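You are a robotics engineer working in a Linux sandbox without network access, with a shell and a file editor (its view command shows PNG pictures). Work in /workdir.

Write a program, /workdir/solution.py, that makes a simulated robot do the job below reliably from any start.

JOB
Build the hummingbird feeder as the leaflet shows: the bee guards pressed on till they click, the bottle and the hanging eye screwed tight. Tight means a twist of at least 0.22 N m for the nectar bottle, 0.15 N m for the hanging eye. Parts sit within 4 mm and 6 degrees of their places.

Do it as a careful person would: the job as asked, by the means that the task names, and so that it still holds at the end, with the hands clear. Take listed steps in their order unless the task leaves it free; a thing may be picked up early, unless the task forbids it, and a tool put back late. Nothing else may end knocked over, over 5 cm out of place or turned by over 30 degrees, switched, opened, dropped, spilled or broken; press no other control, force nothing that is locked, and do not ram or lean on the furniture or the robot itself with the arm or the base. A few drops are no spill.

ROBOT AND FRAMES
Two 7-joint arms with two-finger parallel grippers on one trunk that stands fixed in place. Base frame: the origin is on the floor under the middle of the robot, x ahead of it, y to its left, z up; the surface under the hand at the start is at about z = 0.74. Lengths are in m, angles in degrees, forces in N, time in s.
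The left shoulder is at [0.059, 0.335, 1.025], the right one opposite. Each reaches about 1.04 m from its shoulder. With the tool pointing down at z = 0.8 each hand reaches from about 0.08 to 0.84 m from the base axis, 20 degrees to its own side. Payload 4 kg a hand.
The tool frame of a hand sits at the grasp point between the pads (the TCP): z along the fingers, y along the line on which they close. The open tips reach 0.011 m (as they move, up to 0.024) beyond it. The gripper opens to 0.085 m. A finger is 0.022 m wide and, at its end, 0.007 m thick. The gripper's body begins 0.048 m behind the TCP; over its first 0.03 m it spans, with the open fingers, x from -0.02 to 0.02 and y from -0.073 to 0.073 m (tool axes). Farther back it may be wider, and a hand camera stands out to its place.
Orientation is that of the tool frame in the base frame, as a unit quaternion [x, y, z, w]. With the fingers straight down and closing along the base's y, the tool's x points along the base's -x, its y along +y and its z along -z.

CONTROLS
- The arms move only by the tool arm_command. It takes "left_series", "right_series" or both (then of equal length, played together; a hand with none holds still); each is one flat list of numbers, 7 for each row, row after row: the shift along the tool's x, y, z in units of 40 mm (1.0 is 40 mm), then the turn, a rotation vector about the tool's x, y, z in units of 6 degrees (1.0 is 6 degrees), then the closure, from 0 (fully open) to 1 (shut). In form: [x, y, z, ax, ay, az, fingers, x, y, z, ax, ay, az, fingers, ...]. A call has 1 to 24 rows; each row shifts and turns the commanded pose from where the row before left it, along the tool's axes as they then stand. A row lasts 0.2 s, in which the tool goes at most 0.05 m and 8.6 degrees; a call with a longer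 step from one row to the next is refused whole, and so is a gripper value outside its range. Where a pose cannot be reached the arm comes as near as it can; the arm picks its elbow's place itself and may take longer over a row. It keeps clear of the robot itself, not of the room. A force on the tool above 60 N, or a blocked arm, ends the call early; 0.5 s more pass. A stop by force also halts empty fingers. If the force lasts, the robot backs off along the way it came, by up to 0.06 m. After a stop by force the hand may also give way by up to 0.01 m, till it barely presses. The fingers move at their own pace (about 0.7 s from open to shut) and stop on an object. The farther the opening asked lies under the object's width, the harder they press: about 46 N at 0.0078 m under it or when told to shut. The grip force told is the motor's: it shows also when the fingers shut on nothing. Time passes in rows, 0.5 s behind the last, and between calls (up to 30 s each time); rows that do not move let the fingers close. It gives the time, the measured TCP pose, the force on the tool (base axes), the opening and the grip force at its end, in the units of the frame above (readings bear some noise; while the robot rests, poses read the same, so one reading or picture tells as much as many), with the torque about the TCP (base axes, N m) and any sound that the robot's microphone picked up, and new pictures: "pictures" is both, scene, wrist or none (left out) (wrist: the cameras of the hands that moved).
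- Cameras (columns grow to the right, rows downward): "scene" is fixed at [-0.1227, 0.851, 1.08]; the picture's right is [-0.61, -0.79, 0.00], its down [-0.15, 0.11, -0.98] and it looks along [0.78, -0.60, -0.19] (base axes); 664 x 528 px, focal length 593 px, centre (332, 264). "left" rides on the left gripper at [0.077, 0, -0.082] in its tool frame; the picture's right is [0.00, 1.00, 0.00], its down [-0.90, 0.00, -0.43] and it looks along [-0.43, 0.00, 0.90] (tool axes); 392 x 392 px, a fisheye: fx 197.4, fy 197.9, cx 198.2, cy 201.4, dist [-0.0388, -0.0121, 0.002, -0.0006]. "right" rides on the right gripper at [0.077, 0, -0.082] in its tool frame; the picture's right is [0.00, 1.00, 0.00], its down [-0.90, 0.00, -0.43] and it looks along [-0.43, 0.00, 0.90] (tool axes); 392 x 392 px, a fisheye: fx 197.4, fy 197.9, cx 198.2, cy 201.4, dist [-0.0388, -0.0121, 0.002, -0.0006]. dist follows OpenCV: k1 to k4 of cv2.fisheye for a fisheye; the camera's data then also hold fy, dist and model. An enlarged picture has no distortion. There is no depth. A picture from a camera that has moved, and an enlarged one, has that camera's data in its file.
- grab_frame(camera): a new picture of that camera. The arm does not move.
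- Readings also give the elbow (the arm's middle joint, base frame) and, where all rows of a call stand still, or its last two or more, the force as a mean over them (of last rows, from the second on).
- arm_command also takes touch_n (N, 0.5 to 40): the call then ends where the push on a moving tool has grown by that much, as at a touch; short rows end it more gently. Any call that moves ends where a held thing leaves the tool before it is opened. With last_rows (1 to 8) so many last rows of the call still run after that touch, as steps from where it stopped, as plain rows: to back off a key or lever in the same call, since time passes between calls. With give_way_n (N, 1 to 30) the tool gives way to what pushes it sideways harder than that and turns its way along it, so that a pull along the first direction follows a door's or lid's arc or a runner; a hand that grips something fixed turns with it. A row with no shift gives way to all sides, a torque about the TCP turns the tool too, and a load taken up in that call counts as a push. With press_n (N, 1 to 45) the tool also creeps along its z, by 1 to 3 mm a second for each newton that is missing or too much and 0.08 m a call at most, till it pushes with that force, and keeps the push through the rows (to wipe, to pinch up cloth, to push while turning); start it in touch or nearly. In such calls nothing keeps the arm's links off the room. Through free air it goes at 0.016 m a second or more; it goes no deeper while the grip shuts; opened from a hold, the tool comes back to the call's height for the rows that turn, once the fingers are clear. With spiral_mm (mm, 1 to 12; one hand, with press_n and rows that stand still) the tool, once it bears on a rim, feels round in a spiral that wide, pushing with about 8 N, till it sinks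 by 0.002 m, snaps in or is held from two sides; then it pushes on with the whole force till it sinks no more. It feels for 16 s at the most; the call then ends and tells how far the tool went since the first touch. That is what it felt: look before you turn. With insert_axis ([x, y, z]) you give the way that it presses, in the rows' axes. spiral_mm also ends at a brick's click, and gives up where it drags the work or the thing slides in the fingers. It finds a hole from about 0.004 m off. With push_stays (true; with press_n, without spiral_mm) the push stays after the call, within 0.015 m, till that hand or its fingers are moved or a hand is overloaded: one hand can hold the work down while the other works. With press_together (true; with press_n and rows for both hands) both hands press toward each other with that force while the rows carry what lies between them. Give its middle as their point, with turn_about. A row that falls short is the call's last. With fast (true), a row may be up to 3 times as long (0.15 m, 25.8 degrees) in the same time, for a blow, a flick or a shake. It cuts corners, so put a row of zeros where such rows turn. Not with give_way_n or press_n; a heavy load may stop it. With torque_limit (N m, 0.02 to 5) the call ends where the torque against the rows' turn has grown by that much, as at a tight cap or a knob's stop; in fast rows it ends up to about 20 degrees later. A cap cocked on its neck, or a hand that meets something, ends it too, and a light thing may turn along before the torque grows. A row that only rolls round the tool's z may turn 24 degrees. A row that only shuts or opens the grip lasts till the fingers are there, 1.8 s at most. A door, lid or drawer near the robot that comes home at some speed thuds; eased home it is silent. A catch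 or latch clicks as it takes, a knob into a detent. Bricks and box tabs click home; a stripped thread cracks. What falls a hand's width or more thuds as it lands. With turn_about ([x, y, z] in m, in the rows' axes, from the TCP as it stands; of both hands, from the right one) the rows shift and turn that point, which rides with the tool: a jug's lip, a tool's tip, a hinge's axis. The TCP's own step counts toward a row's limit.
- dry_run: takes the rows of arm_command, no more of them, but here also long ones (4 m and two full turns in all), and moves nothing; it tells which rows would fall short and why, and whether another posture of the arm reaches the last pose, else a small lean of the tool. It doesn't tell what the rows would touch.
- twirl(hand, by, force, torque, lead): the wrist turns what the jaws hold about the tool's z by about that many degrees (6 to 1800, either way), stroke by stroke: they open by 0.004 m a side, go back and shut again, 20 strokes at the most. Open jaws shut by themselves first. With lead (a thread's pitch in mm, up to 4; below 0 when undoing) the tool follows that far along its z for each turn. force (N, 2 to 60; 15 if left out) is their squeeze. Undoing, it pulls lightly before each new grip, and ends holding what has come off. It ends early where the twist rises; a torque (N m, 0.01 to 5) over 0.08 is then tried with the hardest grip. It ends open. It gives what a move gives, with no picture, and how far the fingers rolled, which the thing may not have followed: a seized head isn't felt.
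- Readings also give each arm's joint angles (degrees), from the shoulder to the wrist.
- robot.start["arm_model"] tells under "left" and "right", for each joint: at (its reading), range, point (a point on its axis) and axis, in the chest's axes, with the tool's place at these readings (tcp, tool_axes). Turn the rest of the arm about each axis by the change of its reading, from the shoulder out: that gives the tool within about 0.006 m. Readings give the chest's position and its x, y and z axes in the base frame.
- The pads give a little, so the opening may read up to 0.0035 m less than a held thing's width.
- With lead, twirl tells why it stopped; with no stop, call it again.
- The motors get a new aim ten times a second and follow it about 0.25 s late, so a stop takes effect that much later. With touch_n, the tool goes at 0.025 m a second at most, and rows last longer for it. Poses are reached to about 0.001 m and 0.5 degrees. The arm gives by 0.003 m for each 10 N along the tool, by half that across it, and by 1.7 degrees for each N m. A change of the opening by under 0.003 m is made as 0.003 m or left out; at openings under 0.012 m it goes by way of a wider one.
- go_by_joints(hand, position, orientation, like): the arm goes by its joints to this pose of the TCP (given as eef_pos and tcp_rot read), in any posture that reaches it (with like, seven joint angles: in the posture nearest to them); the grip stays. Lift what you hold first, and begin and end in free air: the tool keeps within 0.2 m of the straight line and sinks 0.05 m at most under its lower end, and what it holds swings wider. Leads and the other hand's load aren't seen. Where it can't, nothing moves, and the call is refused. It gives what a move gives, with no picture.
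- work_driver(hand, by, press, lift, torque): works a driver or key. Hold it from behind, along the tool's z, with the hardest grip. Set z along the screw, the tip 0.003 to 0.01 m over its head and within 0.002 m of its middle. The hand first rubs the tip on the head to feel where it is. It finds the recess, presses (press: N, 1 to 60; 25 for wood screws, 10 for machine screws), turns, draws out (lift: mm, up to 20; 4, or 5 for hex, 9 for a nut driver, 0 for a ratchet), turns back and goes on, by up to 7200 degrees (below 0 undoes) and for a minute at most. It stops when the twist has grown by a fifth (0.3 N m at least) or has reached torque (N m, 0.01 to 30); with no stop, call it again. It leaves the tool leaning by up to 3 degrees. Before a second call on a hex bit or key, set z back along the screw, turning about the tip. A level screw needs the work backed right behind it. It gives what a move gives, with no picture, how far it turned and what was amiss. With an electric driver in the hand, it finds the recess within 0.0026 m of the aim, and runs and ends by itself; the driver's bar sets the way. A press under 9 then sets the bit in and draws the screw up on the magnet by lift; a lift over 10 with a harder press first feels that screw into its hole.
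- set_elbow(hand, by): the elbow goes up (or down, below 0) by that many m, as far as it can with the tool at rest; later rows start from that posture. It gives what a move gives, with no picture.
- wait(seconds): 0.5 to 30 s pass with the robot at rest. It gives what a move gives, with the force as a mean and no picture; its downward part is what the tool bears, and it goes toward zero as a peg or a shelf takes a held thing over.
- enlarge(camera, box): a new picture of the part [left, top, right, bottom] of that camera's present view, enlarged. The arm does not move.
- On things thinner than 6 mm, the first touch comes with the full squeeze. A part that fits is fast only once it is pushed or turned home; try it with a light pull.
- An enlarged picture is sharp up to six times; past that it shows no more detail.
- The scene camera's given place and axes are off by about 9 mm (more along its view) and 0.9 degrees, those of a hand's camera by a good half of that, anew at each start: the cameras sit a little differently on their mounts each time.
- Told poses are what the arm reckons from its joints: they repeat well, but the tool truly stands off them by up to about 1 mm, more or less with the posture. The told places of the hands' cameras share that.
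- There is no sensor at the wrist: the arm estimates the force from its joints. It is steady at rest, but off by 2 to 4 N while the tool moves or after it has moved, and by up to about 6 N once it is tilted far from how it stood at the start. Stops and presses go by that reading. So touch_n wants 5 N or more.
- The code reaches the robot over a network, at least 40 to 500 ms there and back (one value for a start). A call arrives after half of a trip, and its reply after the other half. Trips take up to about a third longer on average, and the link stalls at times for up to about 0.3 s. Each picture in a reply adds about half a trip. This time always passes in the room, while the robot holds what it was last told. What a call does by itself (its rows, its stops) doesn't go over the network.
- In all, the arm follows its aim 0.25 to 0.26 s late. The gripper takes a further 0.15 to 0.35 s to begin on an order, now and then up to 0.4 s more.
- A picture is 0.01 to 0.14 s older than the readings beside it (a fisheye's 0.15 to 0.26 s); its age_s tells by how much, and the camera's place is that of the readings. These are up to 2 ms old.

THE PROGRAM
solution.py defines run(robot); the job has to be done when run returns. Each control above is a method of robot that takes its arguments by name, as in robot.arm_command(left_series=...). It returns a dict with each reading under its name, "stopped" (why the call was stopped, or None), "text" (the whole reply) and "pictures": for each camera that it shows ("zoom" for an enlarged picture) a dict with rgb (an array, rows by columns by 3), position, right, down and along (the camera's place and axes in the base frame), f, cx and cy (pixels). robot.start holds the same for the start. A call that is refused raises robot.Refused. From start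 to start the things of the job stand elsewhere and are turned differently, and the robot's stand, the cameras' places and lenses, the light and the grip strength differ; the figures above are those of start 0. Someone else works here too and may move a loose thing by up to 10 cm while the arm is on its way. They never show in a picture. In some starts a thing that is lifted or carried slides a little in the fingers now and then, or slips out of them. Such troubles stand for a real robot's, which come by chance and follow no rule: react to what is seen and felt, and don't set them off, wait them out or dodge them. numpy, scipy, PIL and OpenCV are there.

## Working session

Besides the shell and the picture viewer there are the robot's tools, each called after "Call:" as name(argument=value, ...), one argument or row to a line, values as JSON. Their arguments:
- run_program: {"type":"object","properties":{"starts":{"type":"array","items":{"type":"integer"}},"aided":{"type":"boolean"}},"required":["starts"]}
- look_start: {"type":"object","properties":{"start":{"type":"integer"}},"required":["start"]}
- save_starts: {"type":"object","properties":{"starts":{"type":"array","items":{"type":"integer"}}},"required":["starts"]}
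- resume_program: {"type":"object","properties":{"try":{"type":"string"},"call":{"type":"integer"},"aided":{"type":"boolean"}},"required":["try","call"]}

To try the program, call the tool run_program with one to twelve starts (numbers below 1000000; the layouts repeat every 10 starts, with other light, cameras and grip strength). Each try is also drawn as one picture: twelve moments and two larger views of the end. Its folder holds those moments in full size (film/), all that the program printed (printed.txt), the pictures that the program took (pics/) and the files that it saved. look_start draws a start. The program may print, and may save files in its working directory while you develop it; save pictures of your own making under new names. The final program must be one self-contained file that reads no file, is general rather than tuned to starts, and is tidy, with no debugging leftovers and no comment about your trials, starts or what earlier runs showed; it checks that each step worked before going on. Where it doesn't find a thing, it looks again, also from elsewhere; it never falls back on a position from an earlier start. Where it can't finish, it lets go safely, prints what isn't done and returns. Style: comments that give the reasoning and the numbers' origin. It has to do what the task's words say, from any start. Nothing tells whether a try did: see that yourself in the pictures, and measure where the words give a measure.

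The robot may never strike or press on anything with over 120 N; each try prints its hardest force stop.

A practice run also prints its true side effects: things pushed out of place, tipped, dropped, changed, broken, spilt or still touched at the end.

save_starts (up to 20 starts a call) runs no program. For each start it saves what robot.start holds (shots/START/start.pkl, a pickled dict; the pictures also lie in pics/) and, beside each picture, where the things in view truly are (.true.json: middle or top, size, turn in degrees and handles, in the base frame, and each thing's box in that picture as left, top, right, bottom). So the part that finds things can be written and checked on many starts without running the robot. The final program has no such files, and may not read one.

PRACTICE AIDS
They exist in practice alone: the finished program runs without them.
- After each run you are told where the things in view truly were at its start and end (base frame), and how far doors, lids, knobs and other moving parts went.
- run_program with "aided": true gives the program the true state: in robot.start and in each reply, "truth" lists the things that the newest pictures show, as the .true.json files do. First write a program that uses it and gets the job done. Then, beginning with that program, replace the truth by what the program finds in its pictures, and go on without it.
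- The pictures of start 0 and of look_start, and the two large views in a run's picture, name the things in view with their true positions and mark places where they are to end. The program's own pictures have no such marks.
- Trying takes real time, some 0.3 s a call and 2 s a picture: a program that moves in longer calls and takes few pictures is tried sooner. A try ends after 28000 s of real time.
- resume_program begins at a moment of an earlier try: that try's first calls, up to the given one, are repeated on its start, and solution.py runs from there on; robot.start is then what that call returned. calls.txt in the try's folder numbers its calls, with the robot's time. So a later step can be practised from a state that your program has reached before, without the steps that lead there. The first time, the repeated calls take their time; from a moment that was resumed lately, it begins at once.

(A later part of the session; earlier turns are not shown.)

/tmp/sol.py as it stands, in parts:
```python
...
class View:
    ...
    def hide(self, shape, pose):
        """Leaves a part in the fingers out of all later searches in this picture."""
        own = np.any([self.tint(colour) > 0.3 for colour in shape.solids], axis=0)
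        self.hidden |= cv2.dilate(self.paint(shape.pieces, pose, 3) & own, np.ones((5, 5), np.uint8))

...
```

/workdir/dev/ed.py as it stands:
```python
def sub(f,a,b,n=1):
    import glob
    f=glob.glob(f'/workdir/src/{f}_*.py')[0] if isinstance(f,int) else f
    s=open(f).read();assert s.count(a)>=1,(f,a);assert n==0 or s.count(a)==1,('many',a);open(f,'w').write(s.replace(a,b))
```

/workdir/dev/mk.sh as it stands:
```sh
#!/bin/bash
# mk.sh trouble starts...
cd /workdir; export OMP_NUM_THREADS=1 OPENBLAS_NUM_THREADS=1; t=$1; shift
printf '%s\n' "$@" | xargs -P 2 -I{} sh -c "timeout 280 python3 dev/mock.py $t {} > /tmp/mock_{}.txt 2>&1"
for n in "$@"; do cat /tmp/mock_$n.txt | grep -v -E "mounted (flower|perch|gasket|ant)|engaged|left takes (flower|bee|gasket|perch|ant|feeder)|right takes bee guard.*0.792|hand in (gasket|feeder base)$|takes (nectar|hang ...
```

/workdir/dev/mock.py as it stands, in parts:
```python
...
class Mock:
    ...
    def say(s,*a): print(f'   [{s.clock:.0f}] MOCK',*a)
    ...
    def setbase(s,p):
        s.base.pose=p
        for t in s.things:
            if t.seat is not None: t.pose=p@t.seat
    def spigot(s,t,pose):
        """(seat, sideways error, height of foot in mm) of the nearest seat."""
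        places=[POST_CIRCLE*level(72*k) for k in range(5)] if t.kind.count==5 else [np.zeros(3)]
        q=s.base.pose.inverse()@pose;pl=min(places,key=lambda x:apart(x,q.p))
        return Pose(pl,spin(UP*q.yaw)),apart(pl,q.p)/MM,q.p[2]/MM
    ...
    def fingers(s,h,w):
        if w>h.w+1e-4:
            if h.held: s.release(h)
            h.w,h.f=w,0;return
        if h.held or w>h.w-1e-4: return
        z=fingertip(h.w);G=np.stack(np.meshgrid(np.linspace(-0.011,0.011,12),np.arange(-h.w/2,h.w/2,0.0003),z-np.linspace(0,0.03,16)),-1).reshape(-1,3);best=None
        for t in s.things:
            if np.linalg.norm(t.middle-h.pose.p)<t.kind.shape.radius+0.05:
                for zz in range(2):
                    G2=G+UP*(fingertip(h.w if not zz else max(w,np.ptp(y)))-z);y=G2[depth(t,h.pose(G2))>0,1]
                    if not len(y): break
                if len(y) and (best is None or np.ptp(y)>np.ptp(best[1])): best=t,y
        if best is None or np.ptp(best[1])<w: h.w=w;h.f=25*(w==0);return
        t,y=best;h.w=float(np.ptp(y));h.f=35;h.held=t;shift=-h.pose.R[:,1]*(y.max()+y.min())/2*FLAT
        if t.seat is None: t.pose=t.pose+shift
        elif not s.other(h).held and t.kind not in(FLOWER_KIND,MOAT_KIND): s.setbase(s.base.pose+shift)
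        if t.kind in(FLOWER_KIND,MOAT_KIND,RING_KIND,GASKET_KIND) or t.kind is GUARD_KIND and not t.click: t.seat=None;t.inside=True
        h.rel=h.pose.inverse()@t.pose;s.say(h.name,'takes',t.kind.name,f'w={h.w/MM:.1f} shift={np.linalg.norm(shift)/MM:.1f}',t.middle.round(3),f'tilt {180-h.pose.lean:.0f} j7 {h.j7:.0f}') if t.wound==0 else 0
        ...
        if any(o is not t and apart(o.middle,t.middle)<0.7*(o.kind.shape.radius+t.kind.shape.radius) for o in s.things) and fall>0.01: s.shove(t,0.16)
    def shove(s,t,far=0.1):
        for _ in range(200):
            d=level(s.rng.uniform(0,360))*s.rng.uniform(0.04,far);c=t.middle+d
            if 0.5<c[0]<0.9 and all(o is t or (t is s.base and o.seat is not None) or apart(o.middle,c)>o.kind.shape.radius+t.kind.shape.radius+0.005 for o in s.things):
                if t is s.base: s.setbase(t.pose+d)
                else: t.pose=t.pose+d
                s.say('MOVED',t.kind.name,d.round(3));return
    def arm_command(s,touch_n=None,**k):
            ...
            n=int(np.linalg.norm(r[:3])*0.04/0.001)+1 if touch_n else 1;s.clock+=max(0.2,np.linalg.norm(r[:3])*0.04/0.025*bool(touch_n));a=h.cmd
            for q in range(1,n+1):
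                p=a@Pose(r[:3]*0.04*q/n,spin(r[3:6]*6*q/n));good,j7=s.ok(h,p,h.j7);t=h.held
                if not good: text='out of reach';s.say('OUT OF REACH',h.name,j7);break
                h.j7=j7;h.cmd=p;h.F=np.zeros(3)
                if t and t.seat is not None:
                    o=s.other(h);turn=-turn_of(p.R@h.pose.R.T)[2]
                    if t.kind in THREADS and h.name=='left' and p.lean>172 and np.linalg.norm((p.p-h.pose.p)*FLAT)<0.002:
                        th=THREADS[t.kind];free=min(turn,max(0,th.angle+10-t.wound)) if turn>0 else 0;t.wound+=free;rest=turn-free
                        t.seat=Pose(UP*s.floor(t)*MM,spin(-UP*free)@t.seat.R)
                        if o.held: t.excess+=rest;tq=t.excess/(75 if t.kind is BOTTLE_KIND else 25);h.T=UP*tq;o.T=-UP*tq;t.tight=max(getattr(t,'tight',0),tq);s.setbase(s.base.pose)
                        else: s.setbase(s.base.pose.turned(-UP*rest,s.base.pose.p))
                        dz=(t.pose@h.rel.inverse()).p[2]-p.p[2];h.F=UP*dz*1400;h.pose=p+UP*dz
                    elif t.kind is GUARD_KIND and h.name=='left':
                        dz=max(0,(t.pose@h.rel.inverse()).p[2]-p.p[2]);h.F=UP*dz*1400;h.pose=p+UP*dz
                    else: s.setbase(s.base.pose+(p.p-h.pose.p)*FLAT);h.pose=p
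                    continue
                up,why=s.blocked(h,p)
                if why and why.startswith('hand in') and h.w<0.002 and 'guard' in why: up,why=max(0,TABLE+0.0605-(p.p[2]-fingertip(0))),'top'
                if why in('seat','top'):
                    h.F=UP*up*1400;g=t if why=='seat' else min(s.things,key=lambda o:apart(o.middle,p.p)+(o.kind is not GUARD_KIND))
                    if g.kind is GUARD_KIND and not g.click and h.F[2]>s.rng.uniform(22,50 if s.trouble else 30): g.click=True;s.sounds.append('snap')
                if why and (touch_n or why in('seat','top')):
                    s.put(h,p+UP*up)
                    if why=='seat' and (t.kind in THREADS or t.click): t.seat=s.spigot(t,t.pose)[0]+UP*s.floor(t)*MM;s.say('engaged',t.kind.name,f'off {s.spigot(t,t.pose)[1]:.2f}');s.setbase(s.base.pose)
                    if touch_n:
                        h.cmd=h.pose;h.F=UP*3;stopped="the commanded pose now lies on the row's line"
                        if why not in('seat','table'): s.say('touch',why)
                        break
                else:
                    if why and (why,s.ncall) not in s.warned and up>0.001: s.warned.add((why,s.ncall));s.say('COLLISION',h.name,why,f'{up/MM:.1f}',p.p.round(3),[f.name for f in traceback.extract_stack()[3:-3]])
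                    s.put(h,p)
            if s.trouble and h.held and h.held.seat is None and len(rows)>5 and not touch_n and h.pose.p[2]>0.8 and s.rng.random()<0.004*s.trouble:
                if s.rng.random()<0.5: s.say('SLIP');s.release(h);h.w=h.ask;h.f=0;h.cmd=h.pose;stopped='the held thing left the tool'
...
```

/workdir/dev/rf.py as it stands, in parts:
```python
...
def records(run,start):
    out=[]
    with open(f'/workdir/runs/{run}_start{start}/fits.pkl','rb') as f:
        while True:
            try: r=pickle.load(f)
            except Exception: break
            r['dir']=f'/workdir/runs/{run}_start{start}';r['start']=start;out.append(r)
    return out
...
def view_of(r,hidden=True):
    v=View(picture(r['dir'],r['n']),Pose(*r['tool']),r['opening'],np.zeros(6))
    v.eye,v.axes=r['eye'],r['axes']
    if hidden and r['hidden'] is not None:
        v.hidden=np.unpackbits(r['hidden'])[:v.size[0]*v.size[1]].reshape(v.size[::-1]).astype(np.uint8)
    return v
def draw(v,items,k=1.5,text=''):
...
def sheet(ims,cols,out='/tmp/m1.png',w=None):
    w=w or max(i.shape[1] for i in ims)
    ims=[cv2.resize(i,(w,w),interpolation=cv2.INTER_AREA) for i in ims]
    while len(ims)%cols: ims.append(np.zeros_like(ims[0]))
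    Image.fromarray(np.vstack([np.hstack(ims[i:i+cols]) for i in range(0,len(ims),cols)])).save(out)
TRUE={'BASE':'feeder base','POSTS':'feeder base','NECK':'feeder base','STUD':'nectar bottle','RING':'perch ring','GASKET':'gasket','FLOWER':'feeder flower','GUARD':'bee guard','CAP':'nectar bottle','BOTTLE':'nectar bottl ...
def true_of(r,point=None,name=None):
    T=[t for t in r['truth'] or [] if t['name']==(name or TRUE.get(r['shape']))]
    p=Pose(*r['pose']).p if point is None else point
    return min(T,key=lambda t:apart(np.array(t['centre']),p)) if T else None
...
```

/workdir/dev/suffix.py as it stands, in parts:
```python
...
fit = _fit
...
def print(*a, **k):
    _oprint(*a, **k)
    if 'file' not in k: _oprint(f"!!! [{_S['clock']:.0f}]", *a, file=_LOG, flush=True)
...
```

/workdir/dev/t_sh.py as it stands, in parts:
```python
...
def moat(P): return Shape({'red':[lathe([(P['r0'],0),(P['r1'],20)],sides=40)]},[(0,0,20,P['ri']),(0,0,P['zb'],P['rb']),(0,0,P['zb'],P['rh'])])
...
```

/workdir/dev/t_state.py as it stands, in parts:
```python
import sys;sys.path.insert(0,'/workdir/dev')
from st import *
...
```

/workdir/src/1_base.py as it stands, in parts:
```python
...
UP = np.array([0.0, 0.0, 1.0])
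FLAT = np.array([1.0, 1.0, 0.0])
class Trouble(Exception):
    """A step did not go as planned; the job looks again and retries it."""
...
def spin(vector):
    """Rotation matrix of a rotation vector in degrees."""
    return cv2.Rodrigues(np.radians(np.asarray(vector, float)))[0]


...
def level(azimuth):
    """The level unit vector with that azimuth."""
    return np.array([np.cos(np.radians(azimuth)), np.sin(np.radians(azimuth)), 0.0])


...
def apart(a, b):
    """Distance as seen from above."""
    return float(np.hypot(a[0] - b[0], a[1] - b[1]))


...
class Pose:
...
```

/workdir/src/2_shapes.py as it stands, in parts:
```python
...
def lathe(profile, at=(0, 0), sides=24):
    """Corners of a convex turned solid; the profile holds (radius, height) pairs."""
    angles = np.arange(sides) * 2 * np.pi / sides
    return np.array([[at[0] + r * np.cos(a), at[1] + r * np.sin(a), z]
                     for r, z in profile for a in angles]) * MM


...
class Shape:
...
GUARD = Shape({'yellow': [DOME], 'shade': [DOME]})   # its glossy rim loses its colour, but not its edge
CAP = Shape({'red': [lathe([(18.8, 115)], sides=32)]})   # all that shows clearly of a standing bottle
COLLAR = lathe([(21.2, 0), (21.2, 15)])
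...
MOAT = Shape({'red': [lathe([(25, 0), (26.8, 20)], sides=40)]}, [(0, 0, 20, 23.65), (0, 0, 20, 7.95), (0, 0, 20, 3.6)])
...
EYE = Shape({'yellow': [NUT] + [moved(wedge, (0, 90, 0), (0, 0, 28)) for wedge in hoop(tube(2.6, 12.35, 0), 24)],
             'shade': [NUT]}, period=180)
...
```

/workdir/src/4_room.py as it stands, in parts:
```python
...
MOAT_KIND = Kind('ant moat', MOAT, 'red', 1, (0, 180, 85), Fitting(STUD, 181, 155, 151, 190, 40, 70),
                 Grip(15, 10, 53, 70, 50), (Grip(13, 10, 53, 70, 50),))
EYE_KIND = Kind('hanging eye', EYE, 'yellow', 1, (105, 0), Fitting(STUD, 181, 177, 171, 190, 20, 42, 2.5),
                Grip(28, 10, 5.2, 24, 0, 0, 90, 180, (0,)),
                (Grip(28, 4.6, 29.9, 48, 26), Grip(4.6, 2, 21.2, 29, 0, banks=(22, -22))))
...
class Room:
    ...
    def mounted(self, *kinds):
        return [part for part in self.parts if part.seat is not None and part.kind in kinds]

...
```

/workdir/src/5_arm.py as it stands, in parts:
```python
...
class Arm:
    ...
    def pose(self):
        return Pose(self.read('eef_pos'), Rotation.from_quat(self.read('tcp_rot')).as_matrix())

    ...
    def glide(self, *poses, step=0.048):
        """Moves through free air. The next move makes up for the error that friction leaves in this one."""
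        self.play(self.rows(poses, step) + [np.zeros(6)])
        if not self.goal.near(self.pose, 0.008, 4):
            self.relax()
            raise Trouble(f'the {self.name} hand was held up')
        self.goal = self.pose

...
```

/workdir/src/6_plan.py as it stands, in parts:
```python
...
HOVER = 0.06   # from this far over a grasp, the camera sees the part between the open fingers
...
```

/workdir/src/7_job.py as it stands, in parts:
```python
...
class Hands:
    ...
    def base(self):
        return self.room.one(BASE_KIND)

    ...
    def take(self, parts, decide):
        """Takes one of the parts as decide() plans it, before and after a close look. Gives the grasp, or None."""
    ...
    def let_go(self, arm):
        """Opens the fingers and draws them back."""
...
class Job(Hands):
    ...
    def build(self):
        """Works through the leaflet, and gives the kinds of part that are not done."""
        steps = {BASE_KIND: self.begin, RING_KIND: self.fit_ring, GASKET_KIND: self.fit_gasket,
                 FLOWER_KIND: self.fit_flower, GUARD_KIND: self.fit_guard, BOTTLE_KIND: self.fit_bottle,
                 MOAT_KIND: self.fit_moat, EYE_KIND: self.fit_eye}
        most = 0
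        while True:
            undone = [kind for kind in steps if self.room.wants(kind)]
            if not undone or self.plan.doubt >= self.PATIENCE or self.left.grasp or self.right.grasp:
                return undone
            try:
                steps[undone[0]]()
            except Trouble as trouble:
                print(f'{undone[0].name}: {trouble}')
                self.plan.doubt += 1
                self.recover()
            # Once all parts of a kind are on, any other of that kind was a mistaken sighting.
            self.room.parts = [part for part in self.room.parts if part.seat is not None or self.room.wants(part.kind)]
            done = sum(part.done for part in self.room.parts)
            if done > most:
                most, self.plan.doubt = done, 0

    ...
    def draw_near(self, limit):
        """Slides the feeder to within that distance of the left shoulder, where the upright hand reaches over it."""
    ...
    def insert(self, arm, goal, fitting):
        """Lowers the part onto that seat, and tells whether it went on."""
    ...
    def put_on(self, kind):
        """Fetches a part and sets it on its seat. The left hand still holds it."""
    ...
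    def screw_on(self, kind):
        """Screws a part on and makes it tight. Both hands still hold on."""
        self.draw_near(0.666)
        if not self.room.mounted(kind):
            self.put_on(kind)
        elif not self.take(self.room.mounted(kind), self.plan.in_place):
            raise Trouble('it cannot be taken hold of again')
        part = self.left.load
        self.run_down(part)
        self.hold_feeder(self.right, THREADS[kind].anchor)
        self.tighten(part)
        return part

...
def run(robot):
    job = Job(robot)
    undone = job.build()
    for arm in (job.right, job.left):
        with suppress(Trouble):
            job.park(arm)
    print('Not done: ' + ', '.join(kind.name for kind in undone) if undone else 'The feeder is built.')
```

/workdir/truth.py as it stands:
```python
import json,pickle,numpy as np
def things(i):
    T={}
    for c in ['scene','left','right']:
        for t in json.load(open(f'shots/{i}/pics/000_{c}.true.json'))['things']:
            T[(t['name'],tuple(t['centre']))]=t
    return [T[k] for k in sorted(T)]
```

View /tmp/m1.png

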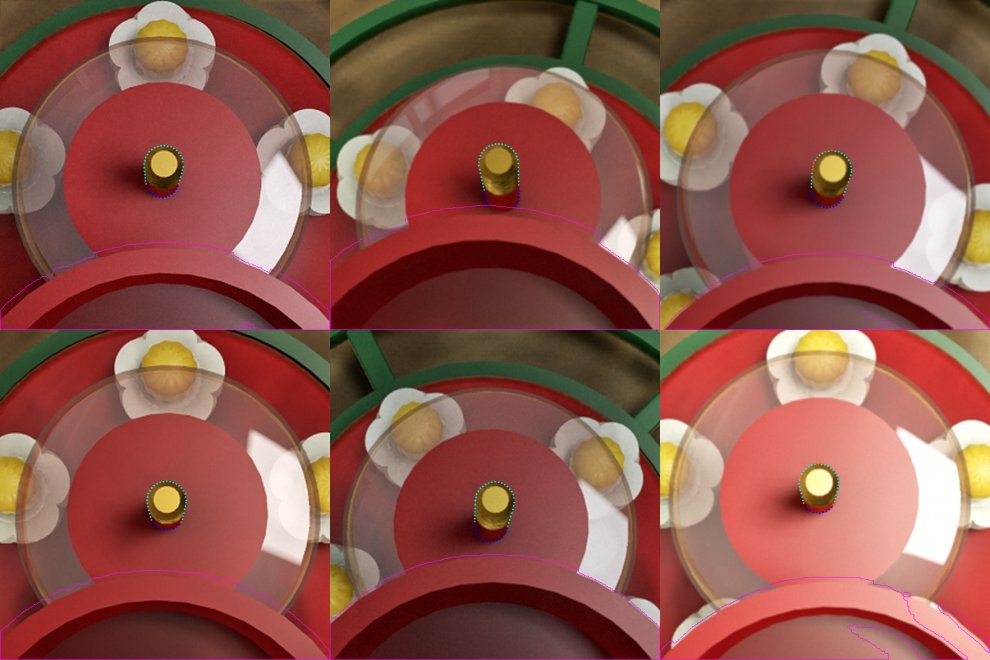

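```bash
cd /workdir; export OMP_NUM_THREADS=1 OPENBLAS_NUM_THREADS=1; cat > /tmp/d3.py <<'EOF'
import sys;sys.path.insert(0,'/workdir/dev')
from rf import *
def caps(r):
    D=lathe([(r,115)],sides=32)
    return [Shape({'red':[D]}),Shape({'red':[D],'shade':[D]}),Shape({'shade':[D]})]
for s in range(50,58):
    for r in records('012',s):
        if r['shape']=='STUD' and 'fit_moat' in r['chain']:
            v=view_of(r);g=Pose(Pose(*r['pose']).p+UP*0.036)
            print(s,r['n'],[[(round(f.support,2),round(apart(f.pose.p,g.p)*1e3,1)) for f in [fit(v,sh,g,0.005) for sh in caps(rr)]] for rr in (18.8,19.3)])
ims=[]
for s in range(50,58):
    rr=[r for r in records('012',s) if r['shape']=='RING' and 'fit_eye' in r['chain'] and 'run_down' in r['chain']]
    for r in rr[:1]+rr[-1:]:
        v=view_of(r,False);tool=Pose(*r['tool']);e=Pose(tool.p*FLAT+UP*0.911,spin(UP*(tool.yaw+90)));v.hide(EYE,e)
        f=fit(v,MOAT,Pose(tool.p*FLAT+UP*0.891),0.007);tm,te=true_of(r,name='ant moat'),true_of(r,name='hanging eye')
        print(s,r['n'],round(f.support,2),((f.pose.p-tool.p)[:2]*1e3).round(1),'true',(np.subtract(tm['centre'],te['centre'])[:2]*1e3).round(1) if tm and te else None)
        ims.append(draw(v,[(MOAT,f.pose)]))
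sheet(ims[:6],3,w=330)
EOF
python3 /tmp/d3.py
```

```text
50 517 [[(0.42, 0.5), (0.48, 0.5), (0.55, 0.8)], [(0.32, 1.2), (0.39, 1.2), (0.46, 1.3)]]
52 522 [[(0.52, 0.5), (0.49, 0.3), (0.55, 0.8)], [(0.45, 1.0), (0.44, 0.8), (0.43, 1.3)]]
53 685 [[(0.4, 0.8), (0.42, 0.5), (0.47, 0.5)], [(0.33, 1.4), (0.37, 1.4), (0.41, 1.1)]]
54 595 [[(0.43, 0.5), (0.46, 0.8), (0.49, 0.8)], [(0.36, 1.1), (0.38, 1.2), (0.4, 1.3)]]
55 569 [[(0.46, 0.6), (0.52, 0.6), (0.58, 0.6)], [(0.42, 1.1), (0.44, 1.2), (0.52, 1.2)]]
56 515 [[(0.36, 0.9), (0.29, 0.7), (0.42, 0.7)], [(0.31, 1.5), (0.33, 1.4), (0.4, 1.3)]]
50 617 0.81 [0.2 0.5] true [1. 0.]
50 642 0.73 [ 0.9 -0.4] true [1. 0.]
52 645 0.64 [2.4 4.8] true [1. 4.]
52 659 0.82 [2.3 2.9] true [2. 3.]
53 800 0.63 [0.9 0.9] true [0. 0.]
53 812 0.75 [0.2 2. ] true [0. 0.]
54 700 0.72 [-0.3 -1.2] true [-1.  1.]
54 711 0.79 [0.  0.2] true [-1.  0.]
55 681 0.74 [-0.8  0.3] true [-1.  0.]
55 687 0.74 [ 0.4 -0.3] true [0. 0.]
56 626 0.75 [0.7 0.9] true [0. 1.]
56 638 0.67 [-0.1  1.7] true [0. 1.]
```

```bash
cd /workdir; export OMP_NUM_THREADS=1 OPENBLAS_NUM_THREADS=1; cat > /tmp/d3.py <<'EOF'
import sys;sys.path.insert(0,'/workdir/dev')
from rf import *
def caps(r):
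    D=lathe([(r,115)],sides=32)
    return [Shape({'red':[D]}),Shape({'red':[D],'shade':[D]}),Shape({'shade':[D]}),Shape({'shade':[D],'yellow':[lathe([(3,135),(3,144),(2.4,145)],sides=16)]})]
R=[r for s in range(50,58) for r in records('012',s) if r['shape']=='STUD' and 'fit_moat' in r['chain']]
V=[view_of(r) for r in R]
for rr in (17.6,18,18.4):
    for k,sh in enumerate(caps(rr)):
        print(rr,k,[(round(f.support,2),round(apart(f.pose.p,r['pose'][0])*1e3,1)) for r,v in zip(R,V) for f in [fit(v,sh,Pose(r['pose'][0]+UP*0.036),0.005)]])
R=[r for s in range(50,58) for r in records('012',s) if r['shape']=='CAP' and r['chain'].endswith('identify') and r['hidden'] is not None]
V=[view_of(r) for r in R]
for rr in (17.6,18,18.4,18.8):
    for k,sh in enumerate(caps(rr)):
        print(rr,k,[round(f.support,2) for r,v in zip(R,V) for f in [fit(v,sh,Pose(*r['pose']),0.005)]])
EOF
python3 /tmp/d3.py
```

```text
17.6 0 [(0.43, 0.3), (0.99, 0.7), (0.94, 0.5), (0.28, 0.4), (0.23, 0.8), (0.48, 0.1)]
17.6 1 [(0.42, 0.3), (0.99, 0.7), (0.94, 0.5), (0.3, 0.5), (0.23, 0.9), (0.37, 0.2)]
17.6 2 [(0.53, 0.3), (1.0, 0.7), (0.94, 0.5), (0.26, 0.4), (0.11, 1.0), (0.5, 0.3)]
17.6 3 [(0.62, 0.6), (0.81, 0.7), (0.76, 0.5), (0.6, 0.7), (0.61, 0.8), (0.55, 0.4)]
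18 0 [(0.95, 0.3), (0.99, 0.7), (0.94, 0.5), (0.92, 0.3), (1.0, 0.5), (0.68, 0.1)]
18 1 [(0.94, 0.3), (0.99, 0.7), (0.97, 0.5), (0.9, 0.3), (0.99, 0.5), (0.73, 0.1)]
18 2 [(0.93, 0.3), (1.0, 0.7), (1.0, 0.5), (0.87, 0.4), (0.98, 0.5), (0.79, 0.2)]
18 3 [(0.94, 0.3), (0.93, 0.6), (0.96, 0.5), (0.88, 0.4), (0.95, 0.5), (0.83, 0.1)]
18.4 0 [(0.49, 0.2), (0.52, 0.4), (0.19, 0.5), (0.45, 0.3), (0.77, 0.5), (0.4, 0.3)]
18.4 1 [(0.3, 0.2), (0.62, 0.4), (0.19, 0.4), (0.46, 0.3), (0.81, 0.5), (0.27, 0.2)]
18.4 2 [(0.25, 0.1), (0.29, 0.2), (0.14, 0.1), (0.45, 0.3), (0.94, 0.5), (0.5, 0.0)]
18.4 3 [(0.75, 0.1), (0.78, 0.1), (0.69, 0.1), (0.74, 0.1), (0.91, 0.5), (0.65, 0.1)]
17.6 0 [0.01, 0.84, 0.03, 0.08, 0.08, 0.02, 0.08, 0.08, 0.15, 0.01, 0.93, 0.93, 0.01, 0.91, 0.14, 0.91, 0.15, 0.94, 0.07, 0.16, 0.16, 0.05, 0.2, 0.17, 0.04, 0.59, 0.14, 0.14, 0.15, 0.14, 0.14, 0.14, 0.14, 0.14, 0.13]
17.6 1 [0.17, 0.8, 0.16, 0.16, 0.19, 0.14, 0.16, 0.18, 0.18, 0.12, 0.94, 0.94, 0.22, 0.95, 0.22, 0.72, 0.26, 0.96, 0.13, 0.23, 0.2, 0.19, 0.23, 0.24, 0.21, 0.58, 0.19, 0.19, 0.19, 0.18, 0.22, 0.18, 0.17, 0.18, 0.21]
17.6 2 [0.31, 0.82, 0.32, 0.31, 0.37, 0.32, 0.32, 0.36, 0.22, 0.27, 0.95, 0.95, 0.41, 1.0, 0.36, 0.88, 0.33, 0.98, 0.28, 0.33, 0.32, 0.36, 0.29, 0.4, 0.4, 0.86, 0.32, 0.42, 0.23, 0.3, 0.26, 0.27, 0.21, 0.24, 0.22]
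17.6 3 [0.26, 0.71, 0.25, 0.18, 0.23, 0.23, 0.23, 0.24, 0.1, 0.23, 0.76, 0.74, 0.32, 0.81, 0.26, 0.73, 0.17, 0.86, 0.21, 0.29, 0.29, 0.28, 0.3, 0.35, 0.24, 0.69, 0.26, 0.21, 0.32, 0.33, 0.2, 0.27, 0.16, 0.29, 0.25]
18 0 [0.01, 0.79, 0.04, 0.08, 0.08, 0.03, 0.08, 0.08, 0.14, 0.01, 0.93, 0.94, 0.01, 0.84, 0.13, 0.91, 0.16, 0.93, 0.07, 0.16, 0.16, 0.05, 0.18, 0.16, 0.04, 0.58, 0.13, 0.16, 0.15, 0.14, 0.13, 0.14, 0.14, 0.13, 0.13]
18 1 [0.18, 0.83, 0.16, 0.17, 0.18, 0.17, 0.19, 0.15, 0.19, 0.14, 0.93, 0.94, 0.18, 0.92, 0.22, 0.87, 0.25, 0.96, 0.18, 0.2, 0.22, 0.19, 0.21, 0.24, 0.17, 0.7, 0.21, 0.19, 0.21, 0.14, 0.22, 0.18, 0.2, 0.2, 0.21]
18 2 [0.35, 0.87, 0.32, 0.3, 0.33, 0.36, 0.28, 0.29, 0.24, 0.29, 0.95, 0.95, 0.41, 0.97, 0.38, 0.83, 0.31, 0.98, 0.24, 0.4, 0.33, 0.39, 0.37, 0.32, 0.35, 0.89, 0.26, 0.23, 0.28, 0.27, 0.28, 0.25, 0.25, 0.29, 0.32]
18 3 [0.29, 0.7, 0.23, 0.25, 0.25, 0.27, 0.23, 0.22, 0.2, 0.2, 0.82, 0.91, 0.35, 0.87, 0.23, 0.81, 0.22, 0.89, 0.21, 0.3, 0.33, 0.28, 0.29, 0.31, 0.24, 0.8, 0.32, 0.39, 0.24, 0.29, 0.22, 0.31, 0.28, 0.25, 0.25]
18.4 0 [0.01, 0.81, 0.04, 0.08, 0.08, 0.01, 0.08, 0.07, 0.12, 0.01, 0.93, 0.92, 0.01, 0.8, 0.13, 0.89, 0.14, 0.93, 0.08, 0.17, 0.18, 0.07, 0.18, 0.16, 0.04, 0.58, 0.14, 0.13, 0.14, 0.12, 0.13, 0.14, 0.13, 0.14, 0.13]
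18.4 1 [0.18, 0.83, 0.16, 0.18, 0.17, 0.19, 0.19, 0.18, 0.19, 0.16, 0.91, 0.93, 0.22, 0.85, 0.25, 0.88, 0.24, 0.96, 0.17, 0.23, 0.21, 0.23, 0.24, 0.21, 0.16, 0.71, 0.15, 0.17, 0.21, 0.16, 0.21, 0.2, 0.22, 0.19, 0.22]
18.4 2 [0.39, 0.87, 0.32, 0.35, 0.32, 0.36, 0.34, 0.34, 0.24, 0.32, 0.88, 0.93, 0.39, 0.93, 0.4, 0.88, 0.34, 1.0, 0.3, 0.35, 0.39, 0.34, 0.26, 0.36, 0.34, 0.84, 0.25, 0.23, 0.27, 0.25, 0.23, 0.32, 0.2, 0.24, 0.16]
18.4 3 [0.31, 0.83, 0.21, 0.21, 0.27, 0.27, 0.28, 0.25, 0.2, 0.16, 0.79, 0.87, 0.29, 0.88, 0.3, 0.89, 0.24, 0.89, 0.23, 0.32, 0.37, 0.29, 0.32, 0.34, 0.27, 0.81, 0.22, 0.24, 0.23, 0.34, 0.2, 0.28, 0.17, 0.32, 0.25]
18.8 0 [0.01, 0.76, 0.04, 0.08, 0.08, 0.02, 0.08, 0.07, 0.14, 0.01, 0.73, 0.72, 0.01, 0.72, 0.13, 0.88, 0.15, 0.93, 0.06, 0.17, 0.18, 0.05, 0.18, 0.18, 0.04, 0.57, 0.13, 0.14, 0.15, 0.13, 0.13, 0.14, 0.14, 0.14, 0.13]
18.8 1 [0.15, 0.8, 0.15, 0.17, 0.17, 0.17, 0.19, 0.17, 0.17, 0.15, 0.81, 0.72, 0.25, 0.77, 0.2, 0.85, 0.24, 0.95, 0.17, 0.2, 0.2, 0.18, 0.21, 0.22, 0.16, 0.71, 0.2, 0.23, 0.22, 0.2, 0.23, 0.23, 0.2, 0.22, 0.2]
18.8 2 [0.35, 0.84, 0.32, 0.32, 0.32, 0.36, 0.34, 0.29, 0.17, 0.24, 0.82, 0.73, 0.48, 0.77, 0.31, 0.84, 0.33, 0.97, 0.31, 0.31, 0.29, 0.32, 0.3, 0.38, 0.32, 0.8, 0.32, 0.27, 0.24, 0.25, 0.23, 0.31, 0.32, 0.37, 0.25]
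18.8 3 [0.32, 0.8, 0.26, 0.26, 0.24, 0.16, 0.19, 0.29, 0.2, 0.19, 0.76, 0.73, 0.35, 0.75, 0.24, 0.8, 0.24, 0.89, 0.21, 0.31, 0.28, 0.26, 0.31, 0.39, 0.25, 0.83, 0.26, 0.31, 0.24, 0.33, 0.26, 0.33, 0.27, 0.31, 0.24]
```

```bash
cd /workdir; export OMP_NUM_THREADS=1 OPENBLAS_NUM_THREADS=1; cat > /tmp/e5.py <<'EOF'
import sys;sys.path.insert(0,'/workdir/dev')
from ed import sub
sub(2,"lathe([(18.8, 115)], sides=32)","lathe([(18, 115)], sides=32)")
sub('/workdir/dev/mock.py',"""s.say('engaged',t.kind.name,f'off {s.spigot(t,t.pose)[1]:.2f}');s.setbase(s.base.pose)
""","""s.say('engaged',t.kind.name,f'off {s.spigot(t,t.pose)[1]:.2f}');s.drift(t);s.setbase(s.base.pose)
""")
sub('/workdir/dev/mock.py',"""    def shove(s,t,far=0.1):""","""    def drift(s,t):
        if t.kind is EYE_KIND and s.trouble and s.rng.random()<0.6:
            o=[o for o in s.things if o.kind is MOAT_KIND][0];o.seat=o.seat+level(s.rng.uniform(0,360))*0.0042;s.say('DRIFT')
    def shove(s,t,far=0.1):""")
sub('/workdir/dev/mock.py',"""free=min(turn,max(0,th.angle+10-t.wound)) if turn>0 else 0;t.wound+=free;rest=turn-free""","""free=min(turn,max(0,th.angle+10-t.wound)) if turn>0 else min(0,turn+t.excess)*bool(o.held);t.wound+=free;rest=turn-free""")
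EOF
python3 /tmp/e5.py; dev/mk.sh 1 20 21 22 23 24 25 26 27 28 29 2>&1 | grep -v -E "MOCK (left|right) (takes|puts)" | cut -c1-220
```

```text
=== start 20
   [207] MOCK SLIP
   [207] MOCK MOVED flower [ 0.123 -0.099  0.   ]
flower: the held thing left the tool
   [535] MOCK MOVED feeder base [ 0.033 -0.057  0.   ]
nectar bottle: the fingers missed it
   [740] MOCK DRIFT
   [798] MOCK MOVED feeder base [ 0.005 -0.042  0.   ]
hanging eye: the fingers missed it
hanging eye: it cannot be taken hold of again
Not done: hanging eye
=== 20: clock 874 cpu 37 calls 632 pics 182 real 62; mounted 16 clicks 5 tight [np.float64(0.44)]
=== start 21
   [77] MOCK SLIP
perch ring: the held thing left the tool
   [142] MOCK SLIDE
   [486] MOCK MOVED nectar bottle [ 0.022 -0.07   0.   ]
nectar bottle: the nectar bottle is not where it was seen
   [495] MOCK MOVED nectar bottle [ 0.041 -0.023  0.   ]
   [580] MOCK MOVED feeder base [-0.059  0.044  0.   ]
nectar bottle: the fingers missed it
   [584] MOCK COLLISION left hand in nectar bottle 7.1 [0.626 0.237 0.887] ['recover', 'free', 'let_go', 'grip']
   [771] MOCK DRIFT
   [794] MOCK MOVED feeder base [-0.004 -0.073  0.   ]
hanging eye: the fingers missed it
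hanging eye: the moat has wandered off its axis
The feeder is built.
=== 21: clock 1033 cpu 41 calls 735 pics 193 real 69; mounted 16 clicks 5 tight [np.float64(0.5), np.float64(0.52)]
=== start 22
   [363] MOCK MOVED bee guard [-0.035  0.062  0.   ]
bee guard: the bee guard is not where it was seen
The feeder is built.
=== 22: clock 800 cpu 27 calls 571 pics 149 real 47; mounted 16 clicks 5 tight [np.float64(0.42), np.float64(0.49)]
=== start 23
   [540] MOCK MOVED nectar bottle [ 0.038 -0.086  0.   ]
nectar bottle: the nectar bottle is not where it was seen
The feeder is built.
=== 23: clock 898 cpu 24 calls 623 pics 151 real 44; mounted 16 clicks 5 tight [np.float64(0.54), np.float64(0.41)]
=== start 24
   [87] MOCK MOVED perch ring [-0.059  0.067  0.   ]
perch ring: the perch ring is not where it was seen
   [667] MOCK MOVED hanging eye [-0.046  0.065  0.   ]
hanging eye: the hanging eye is not where it was seen
   [690] MOCK DRIFT
hanging eye: the moat has wandered off its axis
hanging eye: the left hand was held up
Not done: hanging eye
=== 24: clock 923 cpu 28 calls 668 pics 176 real 47; mounted 16 clicks 5 tight [np.float64(0.4), np.float64(0.44)]
=== start 25
   [640] MOCK DRIFT
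   [663] MOCK MOVED feeder base [-0.046 -0.002  0.   ]
hanging eye: the fingers missed it
hanging eye: the moat has wandered off its axis
The feeder is built.
=== 25: clock 904 cpu 26 calls 649 pics 168 real 46; mounted 16 clicks 5 tight [np.float64(0.44), np.float64(0.44)]
=== start 26
   [233] MOCK SLIDE
   [579] MOCK MOVED feeder base [0.077 0.026 0.   ]
nectar bottle: the fingers missed it
   [630] MOCK MOVED feeder base [0.031 0.069 0.   ]
nectar bottle: the fingers missed it
   [833] MOCK DRIFT
   [846] MOCK MOVED feeder base [-0.055 -0.081  0.   ]
hanging eye: the fingers missed it
   [864] MOCK MOVED feeder base [0.063 0.002 0.   ]
hanging eye: it cannot be taken hold of again
Not done: hanging eye
=== 26: clock 939 cpu 32 calls 680 pics 198 real 53; mounted 16 clicks 5 tight [np.float64(0.51)]
=== start 27
   [178] MOCK SLIP
   [178] MOCK MOVED gasket [0.012 0.063 0.   ]
gasket: the held thing left the tool
   [685] MOCK SLIP
   [685] MOCK MOVED hanging eye [-0.037  0.12   0.   ]
hanging eye: the held thing left the tool
   [704] MOCK MOVED hanging eye [0.017 0.077 0.   ]
hanging eye: the hanging eye is not where it was seen
   [776] MOCK DRIFT
   [782] MOCK MOVED feeder base [0.087 0.007 0.   ]
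hanging eye: the fingers missed it
hanging eye: it cannot be taken hold of again
Not done: hanging eye
=== 27: clock 847 cpu 33 calls 629 pics 183 real 53; mounted 16 clicks 5 tight [np.float64(0.47)]
=== start 28
   [71] MOCK MOVED gasket [-0.049  0.018  0.   ]
gasket: the gasket is not where it was seen
   [118] MOCK MOVED flower [-0.002  0.071  0.   ]
   [124] MOCK MOVED gasket [ 0.086 -0.006  0.   ]
gasket: the gasket is not where it was seen
   [745] MOCK DRIFT
hanging eye: the moat has wandered off its axis
hanging eye: the left hand was held up
Not done: hanging eye
=== 28: clock 997 cpu 33 calls 720 pics 192 real 52; mounted 16 clicks 5 tight [np.float64(0.5), np.float64(0.51)]
=== start 29
   [193] MOCK SLIDE
   [221] MOCK SLIDE
The feeder is built.
=== 29: clock 769 cpu 23 calls 555 pics 139 real 40; mounted 16 clicks 5 tight [np.float64(0.4), np.float64(0.48)]
```

```bash
cd /workdir; export OMP_NUM_THREADS=1 OPENBLAS_NUM_THREADS=1; cat > /tmp/e6.py <<'EOF'
import sys;sys.path.insert(0,'/workdir/dev')
from ed import sub
sub(7,"""        self.draw_near(0.666)
        if not self.room.mounted(kind):
            self.put_on(kind)
        elif not self.take(self.room.mounted(kind), self.plan.in_place):
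            raise Trouble('it cannot be taken hold of again')
""","""        if self.room.mounted(kind):
            self.draw_near(0.645)   # the hand has to get higher over it than when it brought it
            if not self.take(self.room.mounted(kind), self.plan.in_place):
                raise Trouble('it cannot be taken hold of again')
        else:
            self.draw_near(0.666)
            self.put_on(kind)
""")
EOF
python3 /tmp/e6.py; cat > /tmp/d4.py <<'EOF'
import sys;sys.path.insert(0,'/workdir/dev')
import mock as M
from mock import *
old=Job.recover;n=[0]
def rec(s):
    if 'held up' in str(sys.exc_info()[1]):
        traceback.print_exc();print(s.left.goal.p,s.left.pose.p,m.h['left'].cmd.p);sys.exit()
    old(s)
Job.recover=rec
m=Mock(24,1);run(m)
EOF
python3 /tmp/d4.py 2>&1 | tail -32 | cut -c1-200
```

```text
   [307] MOCK left takes bee guard w=14.7 shift=0.1 [0.595 0.365 0.747] tilt 28 j7 -2
   [321] MOCK engaged bee guard off 0.36
   [335] MOCK left takes bee guard w=14.7 shift=0.1 [ 0.719 -0.069  0.747] tilt 28 j7 -3
   [351] MOCK engaged bee guard off 0.97
   [365] MOCK left takes bee guard w=14.7 shift=0.1 [0.688 0.078 0.747] tilt 28 j7 -63
   [381] MOCK engaged bee guard off 1.03
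   [395] MOCK left takes bee guard w=15.0 shift=0.0 [ 0.787 -0.055  0.747] tilt 36 j7 6
   [411] MOCK engaged bee guard off 0.64
   [424] MOCK left takes bee guard w=15.0 shift=0.0 [ 0.865 -0.049  0.747] tilt 36 j7 10
   [441] MOCK engaged bee guard off 0.70
   [455] MOCK left takes nectar bottle w=57.9 shift=0.0 [0.484 0.154 0.769] tilt 20 j7 -81
   [465] MOCK left puts nectar bottle [0.595 0.515 0.813] fall -0.0 lean 0
   [481] MOCK left takes nectar bottle w=57.6 shift=0.0 [0.595 0.515 0.812] tilt 0 j7 -56
   [496] MOCK engaged nectar bottle off 0.20
   [502] MOCK left takes nectar bottle w=57.6 shift=0.0 [0.695 0.25  0.855] tilt 0 j7 -63
   [557] MOCK right takes bee guard w=14.7 shift=0.0 [0.661 0.22  0.792] tilt 70 j7 2
   [592] MOCK left takes ant moat w=53.1 shift=0.0 [ 0.652 -0.075  0.75 ] tilt 28 j7 -69
   [606] MOCK mounted ant moat off 0.12 z 151.0 yaw -9.0
   [624] MOCK right takes hanging eye w=29.1 shift=0.2 [0.545 0.025 0.747] tilt 0 j7 -57
   [634] MOCK right puts hanging eye [0.565 0.035 0.747] fall -0.0 lean 105
   [651] MOCK left takes hanging eye w=29.4 shift=0.0 [0.565 0.035 0.747] tilt 57 j7 -2
   [662] MOCK left puts hanging eye [0.595 0.425 0.762] fall 0.0 lean 0
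   [669] MOCK MOVED hanging eye [-0.046  0.065  0.   ]
hanging eye: the hanging eye is not where it was seen
   [680] MOCK left takes hanging eye w=5.1 shift=0.1 [0.549 0.49  0.761] tilt 0 j7 7
   [692] MOCK engaged hanging eye off 0.55
   [692] MOCK DRIFT
hanging eye: the moat has wandered off its axis
   [833] MOCK left takes ant moat w=53.1 shift=4.2 [0.692 0.251 0.901] tilt 0 j7 -83
   [836] MOCK mounted ant moat off 4.17 z 151.0 yaw -9.0
hanging eye: the left hand was held up
[0.6956 0.25   0.9563] [0.6956 0.25   0.9563] [0.69557117 0.25001659 0.95631263]
```

```bash
cd /workdir; export OMP_NUM_THREADS=1 OPENBLAS_NUM_THREADS=1; python3 - <<'EOF'
import sys;sys.path.insert(0,'/workdir/dev')
from ed import sub
sub('/workdir/dev/mock.py',"        if t.seat is None: t.pose=t.pose+shift\n","        if t.seat is None or t.kind is MOAT_KIND: t.pose=t.pose+shift\n")
EOF
python3 /tmp/d4.py 2>&1 | grep -v MOCK | grep -E "File|hanging|feeder" | cut -c1-200
```

```text
  File "/tmp/sol_8356.py", line 1566, in build
  File "/tmp/sol_8356.py", line 1792, in fit_eye
  File "/tmp/sol_8356.py", line 1827, in screw_on
  File "/tmp/sol_8356.py", line 1455, in take
  File "/tmp/sol_8356.py", line 1318, in travel
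  File "/tmp/sol_8356.py", line 1308, in go
  File "/tmp/sol_8356.py", line 950, in glide
hanging eye: the hanging eye is not where it was seen
hanging eye: the moat has wandered off its axis
hanging eye: the left hand was held up
```

```bash
cd /workdir; export OMP_NUM_THREADS=1 OPENBLAS_NUM_THREADS=1; cat > /tmp/e6.py <<'EOF'
import sys;sys.path.insert(0,'/workdir/dev')
from ed import sub
sub(7,"""        self.let_go(arm)
        moat.done = True""","""        self.let_go(arm)
        arm.glide(tool + UP * HOVER)   # past the top of the eye
        moat.done = True""")
EOF
python3 /tmp/e6.py; dev/mk.sh 1 20 24 26 27 28 30 31 32 33 34 2>&1 | grep -v -E "MOCK (left|right) (takes|puts)" | cut -c1-220
```

```text
=== start 20
   [207] MOCK SLIP
   [207] MOCK MOVED flower [ 0.123 -0.099  0.   ]
flower: the held thing left the tool
   [535] MOCK MOVED feeder base [ 0.033 -0.057  0.   ]
nectar bottle: the fingers missed it
   [740] MOCK DRIFT
   [799] MOCK MOVED feeder base [ 0.005 -0.042  0.   ]
hanging eye: the fingers missed it
hanging eye: the moat has wandered off its axis
The feeder is built.
=== 20: clock 1021 cpu 36 calls 726 pics 188 real 64; mounted 16 clicks 5 tight [np.float64(0.5), np.float64(0.44)]
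=== start 24
   [89] MOCK MOVED perch ring [-0.059  0.067  0.   ]
perch ring: the perch ring is not where it was seen
   [673] MOCK MOVED hanging eye [-0.046  0.065  0.   ]
hanging eye: the hanging eye is not where it was seen
   [697] MOCK DRIFT
hanging eye: the moat has wandered off its axis
The feeder is built.
=== 24: clock 920 cpu 33 calls 659 pics 166 real 59; mounted 16 clicks 5 tight [np.float64(0.48), np.float64(0.44)]
=== start 26
   [235] MOCK SLIDE
   [584] MOCK MOVED feeder base [0.077 0.026 0.   ]
nectar bottle: the fingers missed it
   [636] MOCK MOVED feeder base [0.031 0.069 0.   ]
nectar bottle: the fingers missed it
   [761] MOCK MOVED hanging eye [0.016 0.074 0.   ]
hanging eye: the hanging eye is not where it was seen
The feeder is built.
=== 26: clock 965 cpu 37 calls 676 pics 174 real 62; mounted 16 clicks 5 tight [np.float64(0.42), np.float64(0.41)]
=== start 27
   [179] MOCK SLIP
   [179] MOCK MOVED gasket [0.012 0.063 0.   ]
gasket: the held thing left the tool
   [686] MOCK SLIP
   [686] MOCK MOVED hanging eye [-0.037  0.12   0.   ]
hanging eye: the held thing left the tool
   [705] MOCK MOVED hanging eye [0.017 0.077 0.   ]
hanging eye: the hanging eye is not where it was seen
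   [778] MOCK DRIFT
   [785] MOCK MOVED feeder base [0.087 0.007 0.   ]
hanging eye: the fingers missed it
hanging eye: the moat has wandered off its axis
The feeder is built.
=== 27: clock 1067 cpu 39 calls 769 pics 196 real 67; mounted 16 clicks 5 tight [np.float64(0.5), np.float64(0.47)]
=== start 28
   [73] MOCK MOVED gasket [-0.049  0.018  0.   ]
gasket: the gasket is not where it was seen
   [121] MOCK MOVED flower [-0.002  0.071  0.   ]
   [128] MOCK MOVED gasket [ 0.086 -0.006  0.   ]
gasket: the gasket is not where it was seen
   [752] MOCK DRIFT
hanging eye: the moat has wandered off its axis
The feeder is built.
=== 28: clock 979 cpu 37 calls 690 pics 175 real 63; mounted 16 clicks 5 tight [np.float64(0.5), np.float64(0.51)]
=== start 30
   [169] MOCK MOVED flower [0.034 0.062 0.   ]
flower: the flower is not where it was seen
   [203] MOCK MOVED flower [-0.018 -0.06   0.   ]
flower: the flower is not where it was seen
   [498] MOCK MOVED nectar bottle [ 0.002 -0.044  0.   ]
   [686] MOCK DRIFT
   [745] MOCK MOVED feeder base [-0.07   0.001  0.   ]
hanging eye: the fingers missed it
   [773] MOCK MOVED feeder base [-0.095  0.004  0.   ]
hanging eye: the fingers missed the hanging eye
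   [811] MOCK MOVED feeder base [ 0.03  -0.042  0.   ]
hanging eye: the fingers missed it
   [844] MOCK MOVED feeder base [0.039 0.058 0.   ]
hanging eye: the fingers missed the hanging eye
   [872] MOCK MOVED feeder base [0.071 0.019 0.   ]
hanging eye: the fingers missed the hanging eye
hanging eye: the moat has wandered off its axis
The feeder is built.
=== 30: clock 1082 cpu 38 calls 788 pics 221 real 64; mounted 16 clicks 5 tight [np.float64(0.54), np.float64(0.52)]
=== start 31
   [89] MOCK MOVED gasket [0.074 0.007 0.   ]
   [184] MOCK SLIDE
   [256] MOCK MOVED flower [ 0.028 -0.055  0.   ]
flower: the flower is not where it was seen
   [304] MOCK SLIP
   [304] MOCK MOVED flower [-0.125 -0.062  0.   ]
flower: the held thing left the tool
   [558] MOCK SLIDE
   [683] MOCK MOVED hanging eye [-0.063  0.011  0.   ]
hanging eye: the hanging eye is not where it was seen
   [688] MOCK MOVED hanging eye [ 0.073 -0.041  0.   ]
   [771] MOCK DRIFT
hanging eye: the moat has wandered off its axis
The feeder is built.
=== 31: clock 998 cpu 32 calls 701 pics 173 real 55; mounted 16 clicks 5 tight [np.float64(0.46), np.float64(0.45)]
=== start 32
   [654] MOCK DRIFT
hanging eye: the moat has wandered off its axis
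The feeder is built.
=== 32: clock 889 cpu 24 calls 630 pics 158 real 46; mounted 16 clicks 5 tight [np.float64(0.46), np.float64(0.48)]
=== start 33
   [116] MOCK MOVED perch ring [0.051 0.011 0.   ]
   [120] MOCK MOVED perch ring [0.033 0.075 0.   ]
perch ring: the perch ring is not where it was seen
   [137] MOCK SLIDE
   [177] MOCK touch hand in nectar bottle
   [178] MOCK touch hand in nectar bottle
gasket: the fingers met something on their way to the gasket
   [191] MOCK touch hand in nectar bottle
   [192] MOCK touch hand in nectar bottle
gasket: the fingers met something on their way to the gasket
   [199] MOCK MOVED gasket [ 0.015 -0.069  0.   ]
   [239] MOCK MOVED flower [ 0.015 -0.087  0.   ]
flower: the flower is not where it was seen
   [253] MOCK MOVED flower [-0.016  0.037  0.   ]
   [256] MOCK MOVED flower [0.046 0.056 0.   ]
flower: the flower is not where it was seen
   [404] MOCK SLIDE
   [572] MOCK MOVED bee guard [ 0.032 -0.062  0.   ]
bee guard: the bee guard is not where it was seen
   [657] MOCK MOVED feeder base [0.025 0.064 0.   ]
nectar bottle: the fingers missed it
   [871] MOCK DRIFT
hanging eye: the moat has wandered off its axis
The feeder is built.
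=== 33: clock 1093 cpu 32 calls 782 pics 201 real 58; mounted 16 clicks 5 tight [np.float64(0.5), np.float64(0.55)]
=== start 34
   [274] MOCK SLIP
   [274] MOCK MOVED flower [0.071 0.053 0.   ]
flower: the held thing left the tool
   [297] MOCK SLIP
   [297] MOCK MOVED flower [0.105 0.062 0.   ]
flower: the held thing left the tool
   [685] MOCK SLIP
hanging eye: the held thing left the tool
   [753] MOCK DRIFT
   [769] MOCK MOVED feeder base [-0.008  0.071  0.   ]
hanging eye: the fingers missed it
hanging eye: the moat has wandered off its axis
The feeder is built.
=== 34: clock 1011 cpu 33 calls 725 pics 187 real 59; mounted 16 clicks 5 tight [np.float64(0.46), np.float64(0.41)]
```

```bash
cd /workdir; export OMP_NUM_THREADS=1 OPENBLAS_NUM_THREADS=1; cat dev/t_det.py | head -40; timeout 500 python3 dev/t_det.py 2>&1 | tail -30 | cut -c1-200
```

```text
import sys;sys.path[:0]=['/workdir/dev','/workdir']
from vt import *
import truth
M=pickle.load(open('dev/mounts3.pkl','rb'));ims=[]
NAME={'flower':'feeder flower'}
for s in map(int,sys.argv[1:]):
    R=Room();t0=time.process_time();V=[]
    for f in files(f'011_start{s}','sv_'):
        h=load(f)['hand'];V.append(mkview(f,M.get((s,h),np.zeros(6))))
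    for v in V: R.chart(v)
    t1=time.process_time()
    for v in sorted(V,key=lambda v:v.lens is not None): R.notice(v)
    T=truth.things(s%10);out=[]
    for p in R.parts:
        n=NAME.get(p.kind.name,p.kind.name);t=min([t for t in T if t['name']==n],key=lambda t:apart(t['centre'],p.middle));e=apart(t['centre'],p.middle)*1e3
        dy=''
        if p.pose.lean>20: dy='/%.0f,%.0f'%(p.pose.lean,nearest(azimuth(p.pose.axis)-t['yaw']-(180 if n=='nectar bottle' else -90),0))
        elif p.kind.shape.period: dy='/%.0f'%nearest(p.pose.yaw-t['yaw']+18,0,72)
        out.append(f"{n.split()[-1][:3]}{e:.0f}{dy}")
    print(s,len(R.parts),[h for h in('left','right') if (s,h) in M],'%.1f %.1f'%(t1-t0,time.process_time()-t1),' '.join(sorted(out)))
    H=R.relief(0.005,R.parts);im=cv2.applyColorMap(np.clip(np.sqrt((H-TABLE+1e-6)/0.3)*255,0,255).astype(np.uint8),cv2.COLORMAP_JET)[::-1,::-1,::-1].copy();im[R.top[::-1,::-1]==0]//=3;ims.append(im)
sheet(ims,3)
Traceback (most recent call last):
  File "/workdir/dev/t_det.py", line 22, in <module>
    sheet(ims,3)
    ~~~~~^^^^^^^
  File "/workdir/dev/vt.py", line 23, in sheet
    Image.fromarray(np.vstack([np.hstack(ims[i:i+cols]) for i in range(0,len(ims),cols)])).save(out)
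                    ~~~~~~~~~^^^^^^^^^^^^^^^^^^^^^^^^^^^^^^^^^^^^^^^^^^^^^^^^^^^^^^^^^^^^
ValueError: need at least one array to concatenate
```

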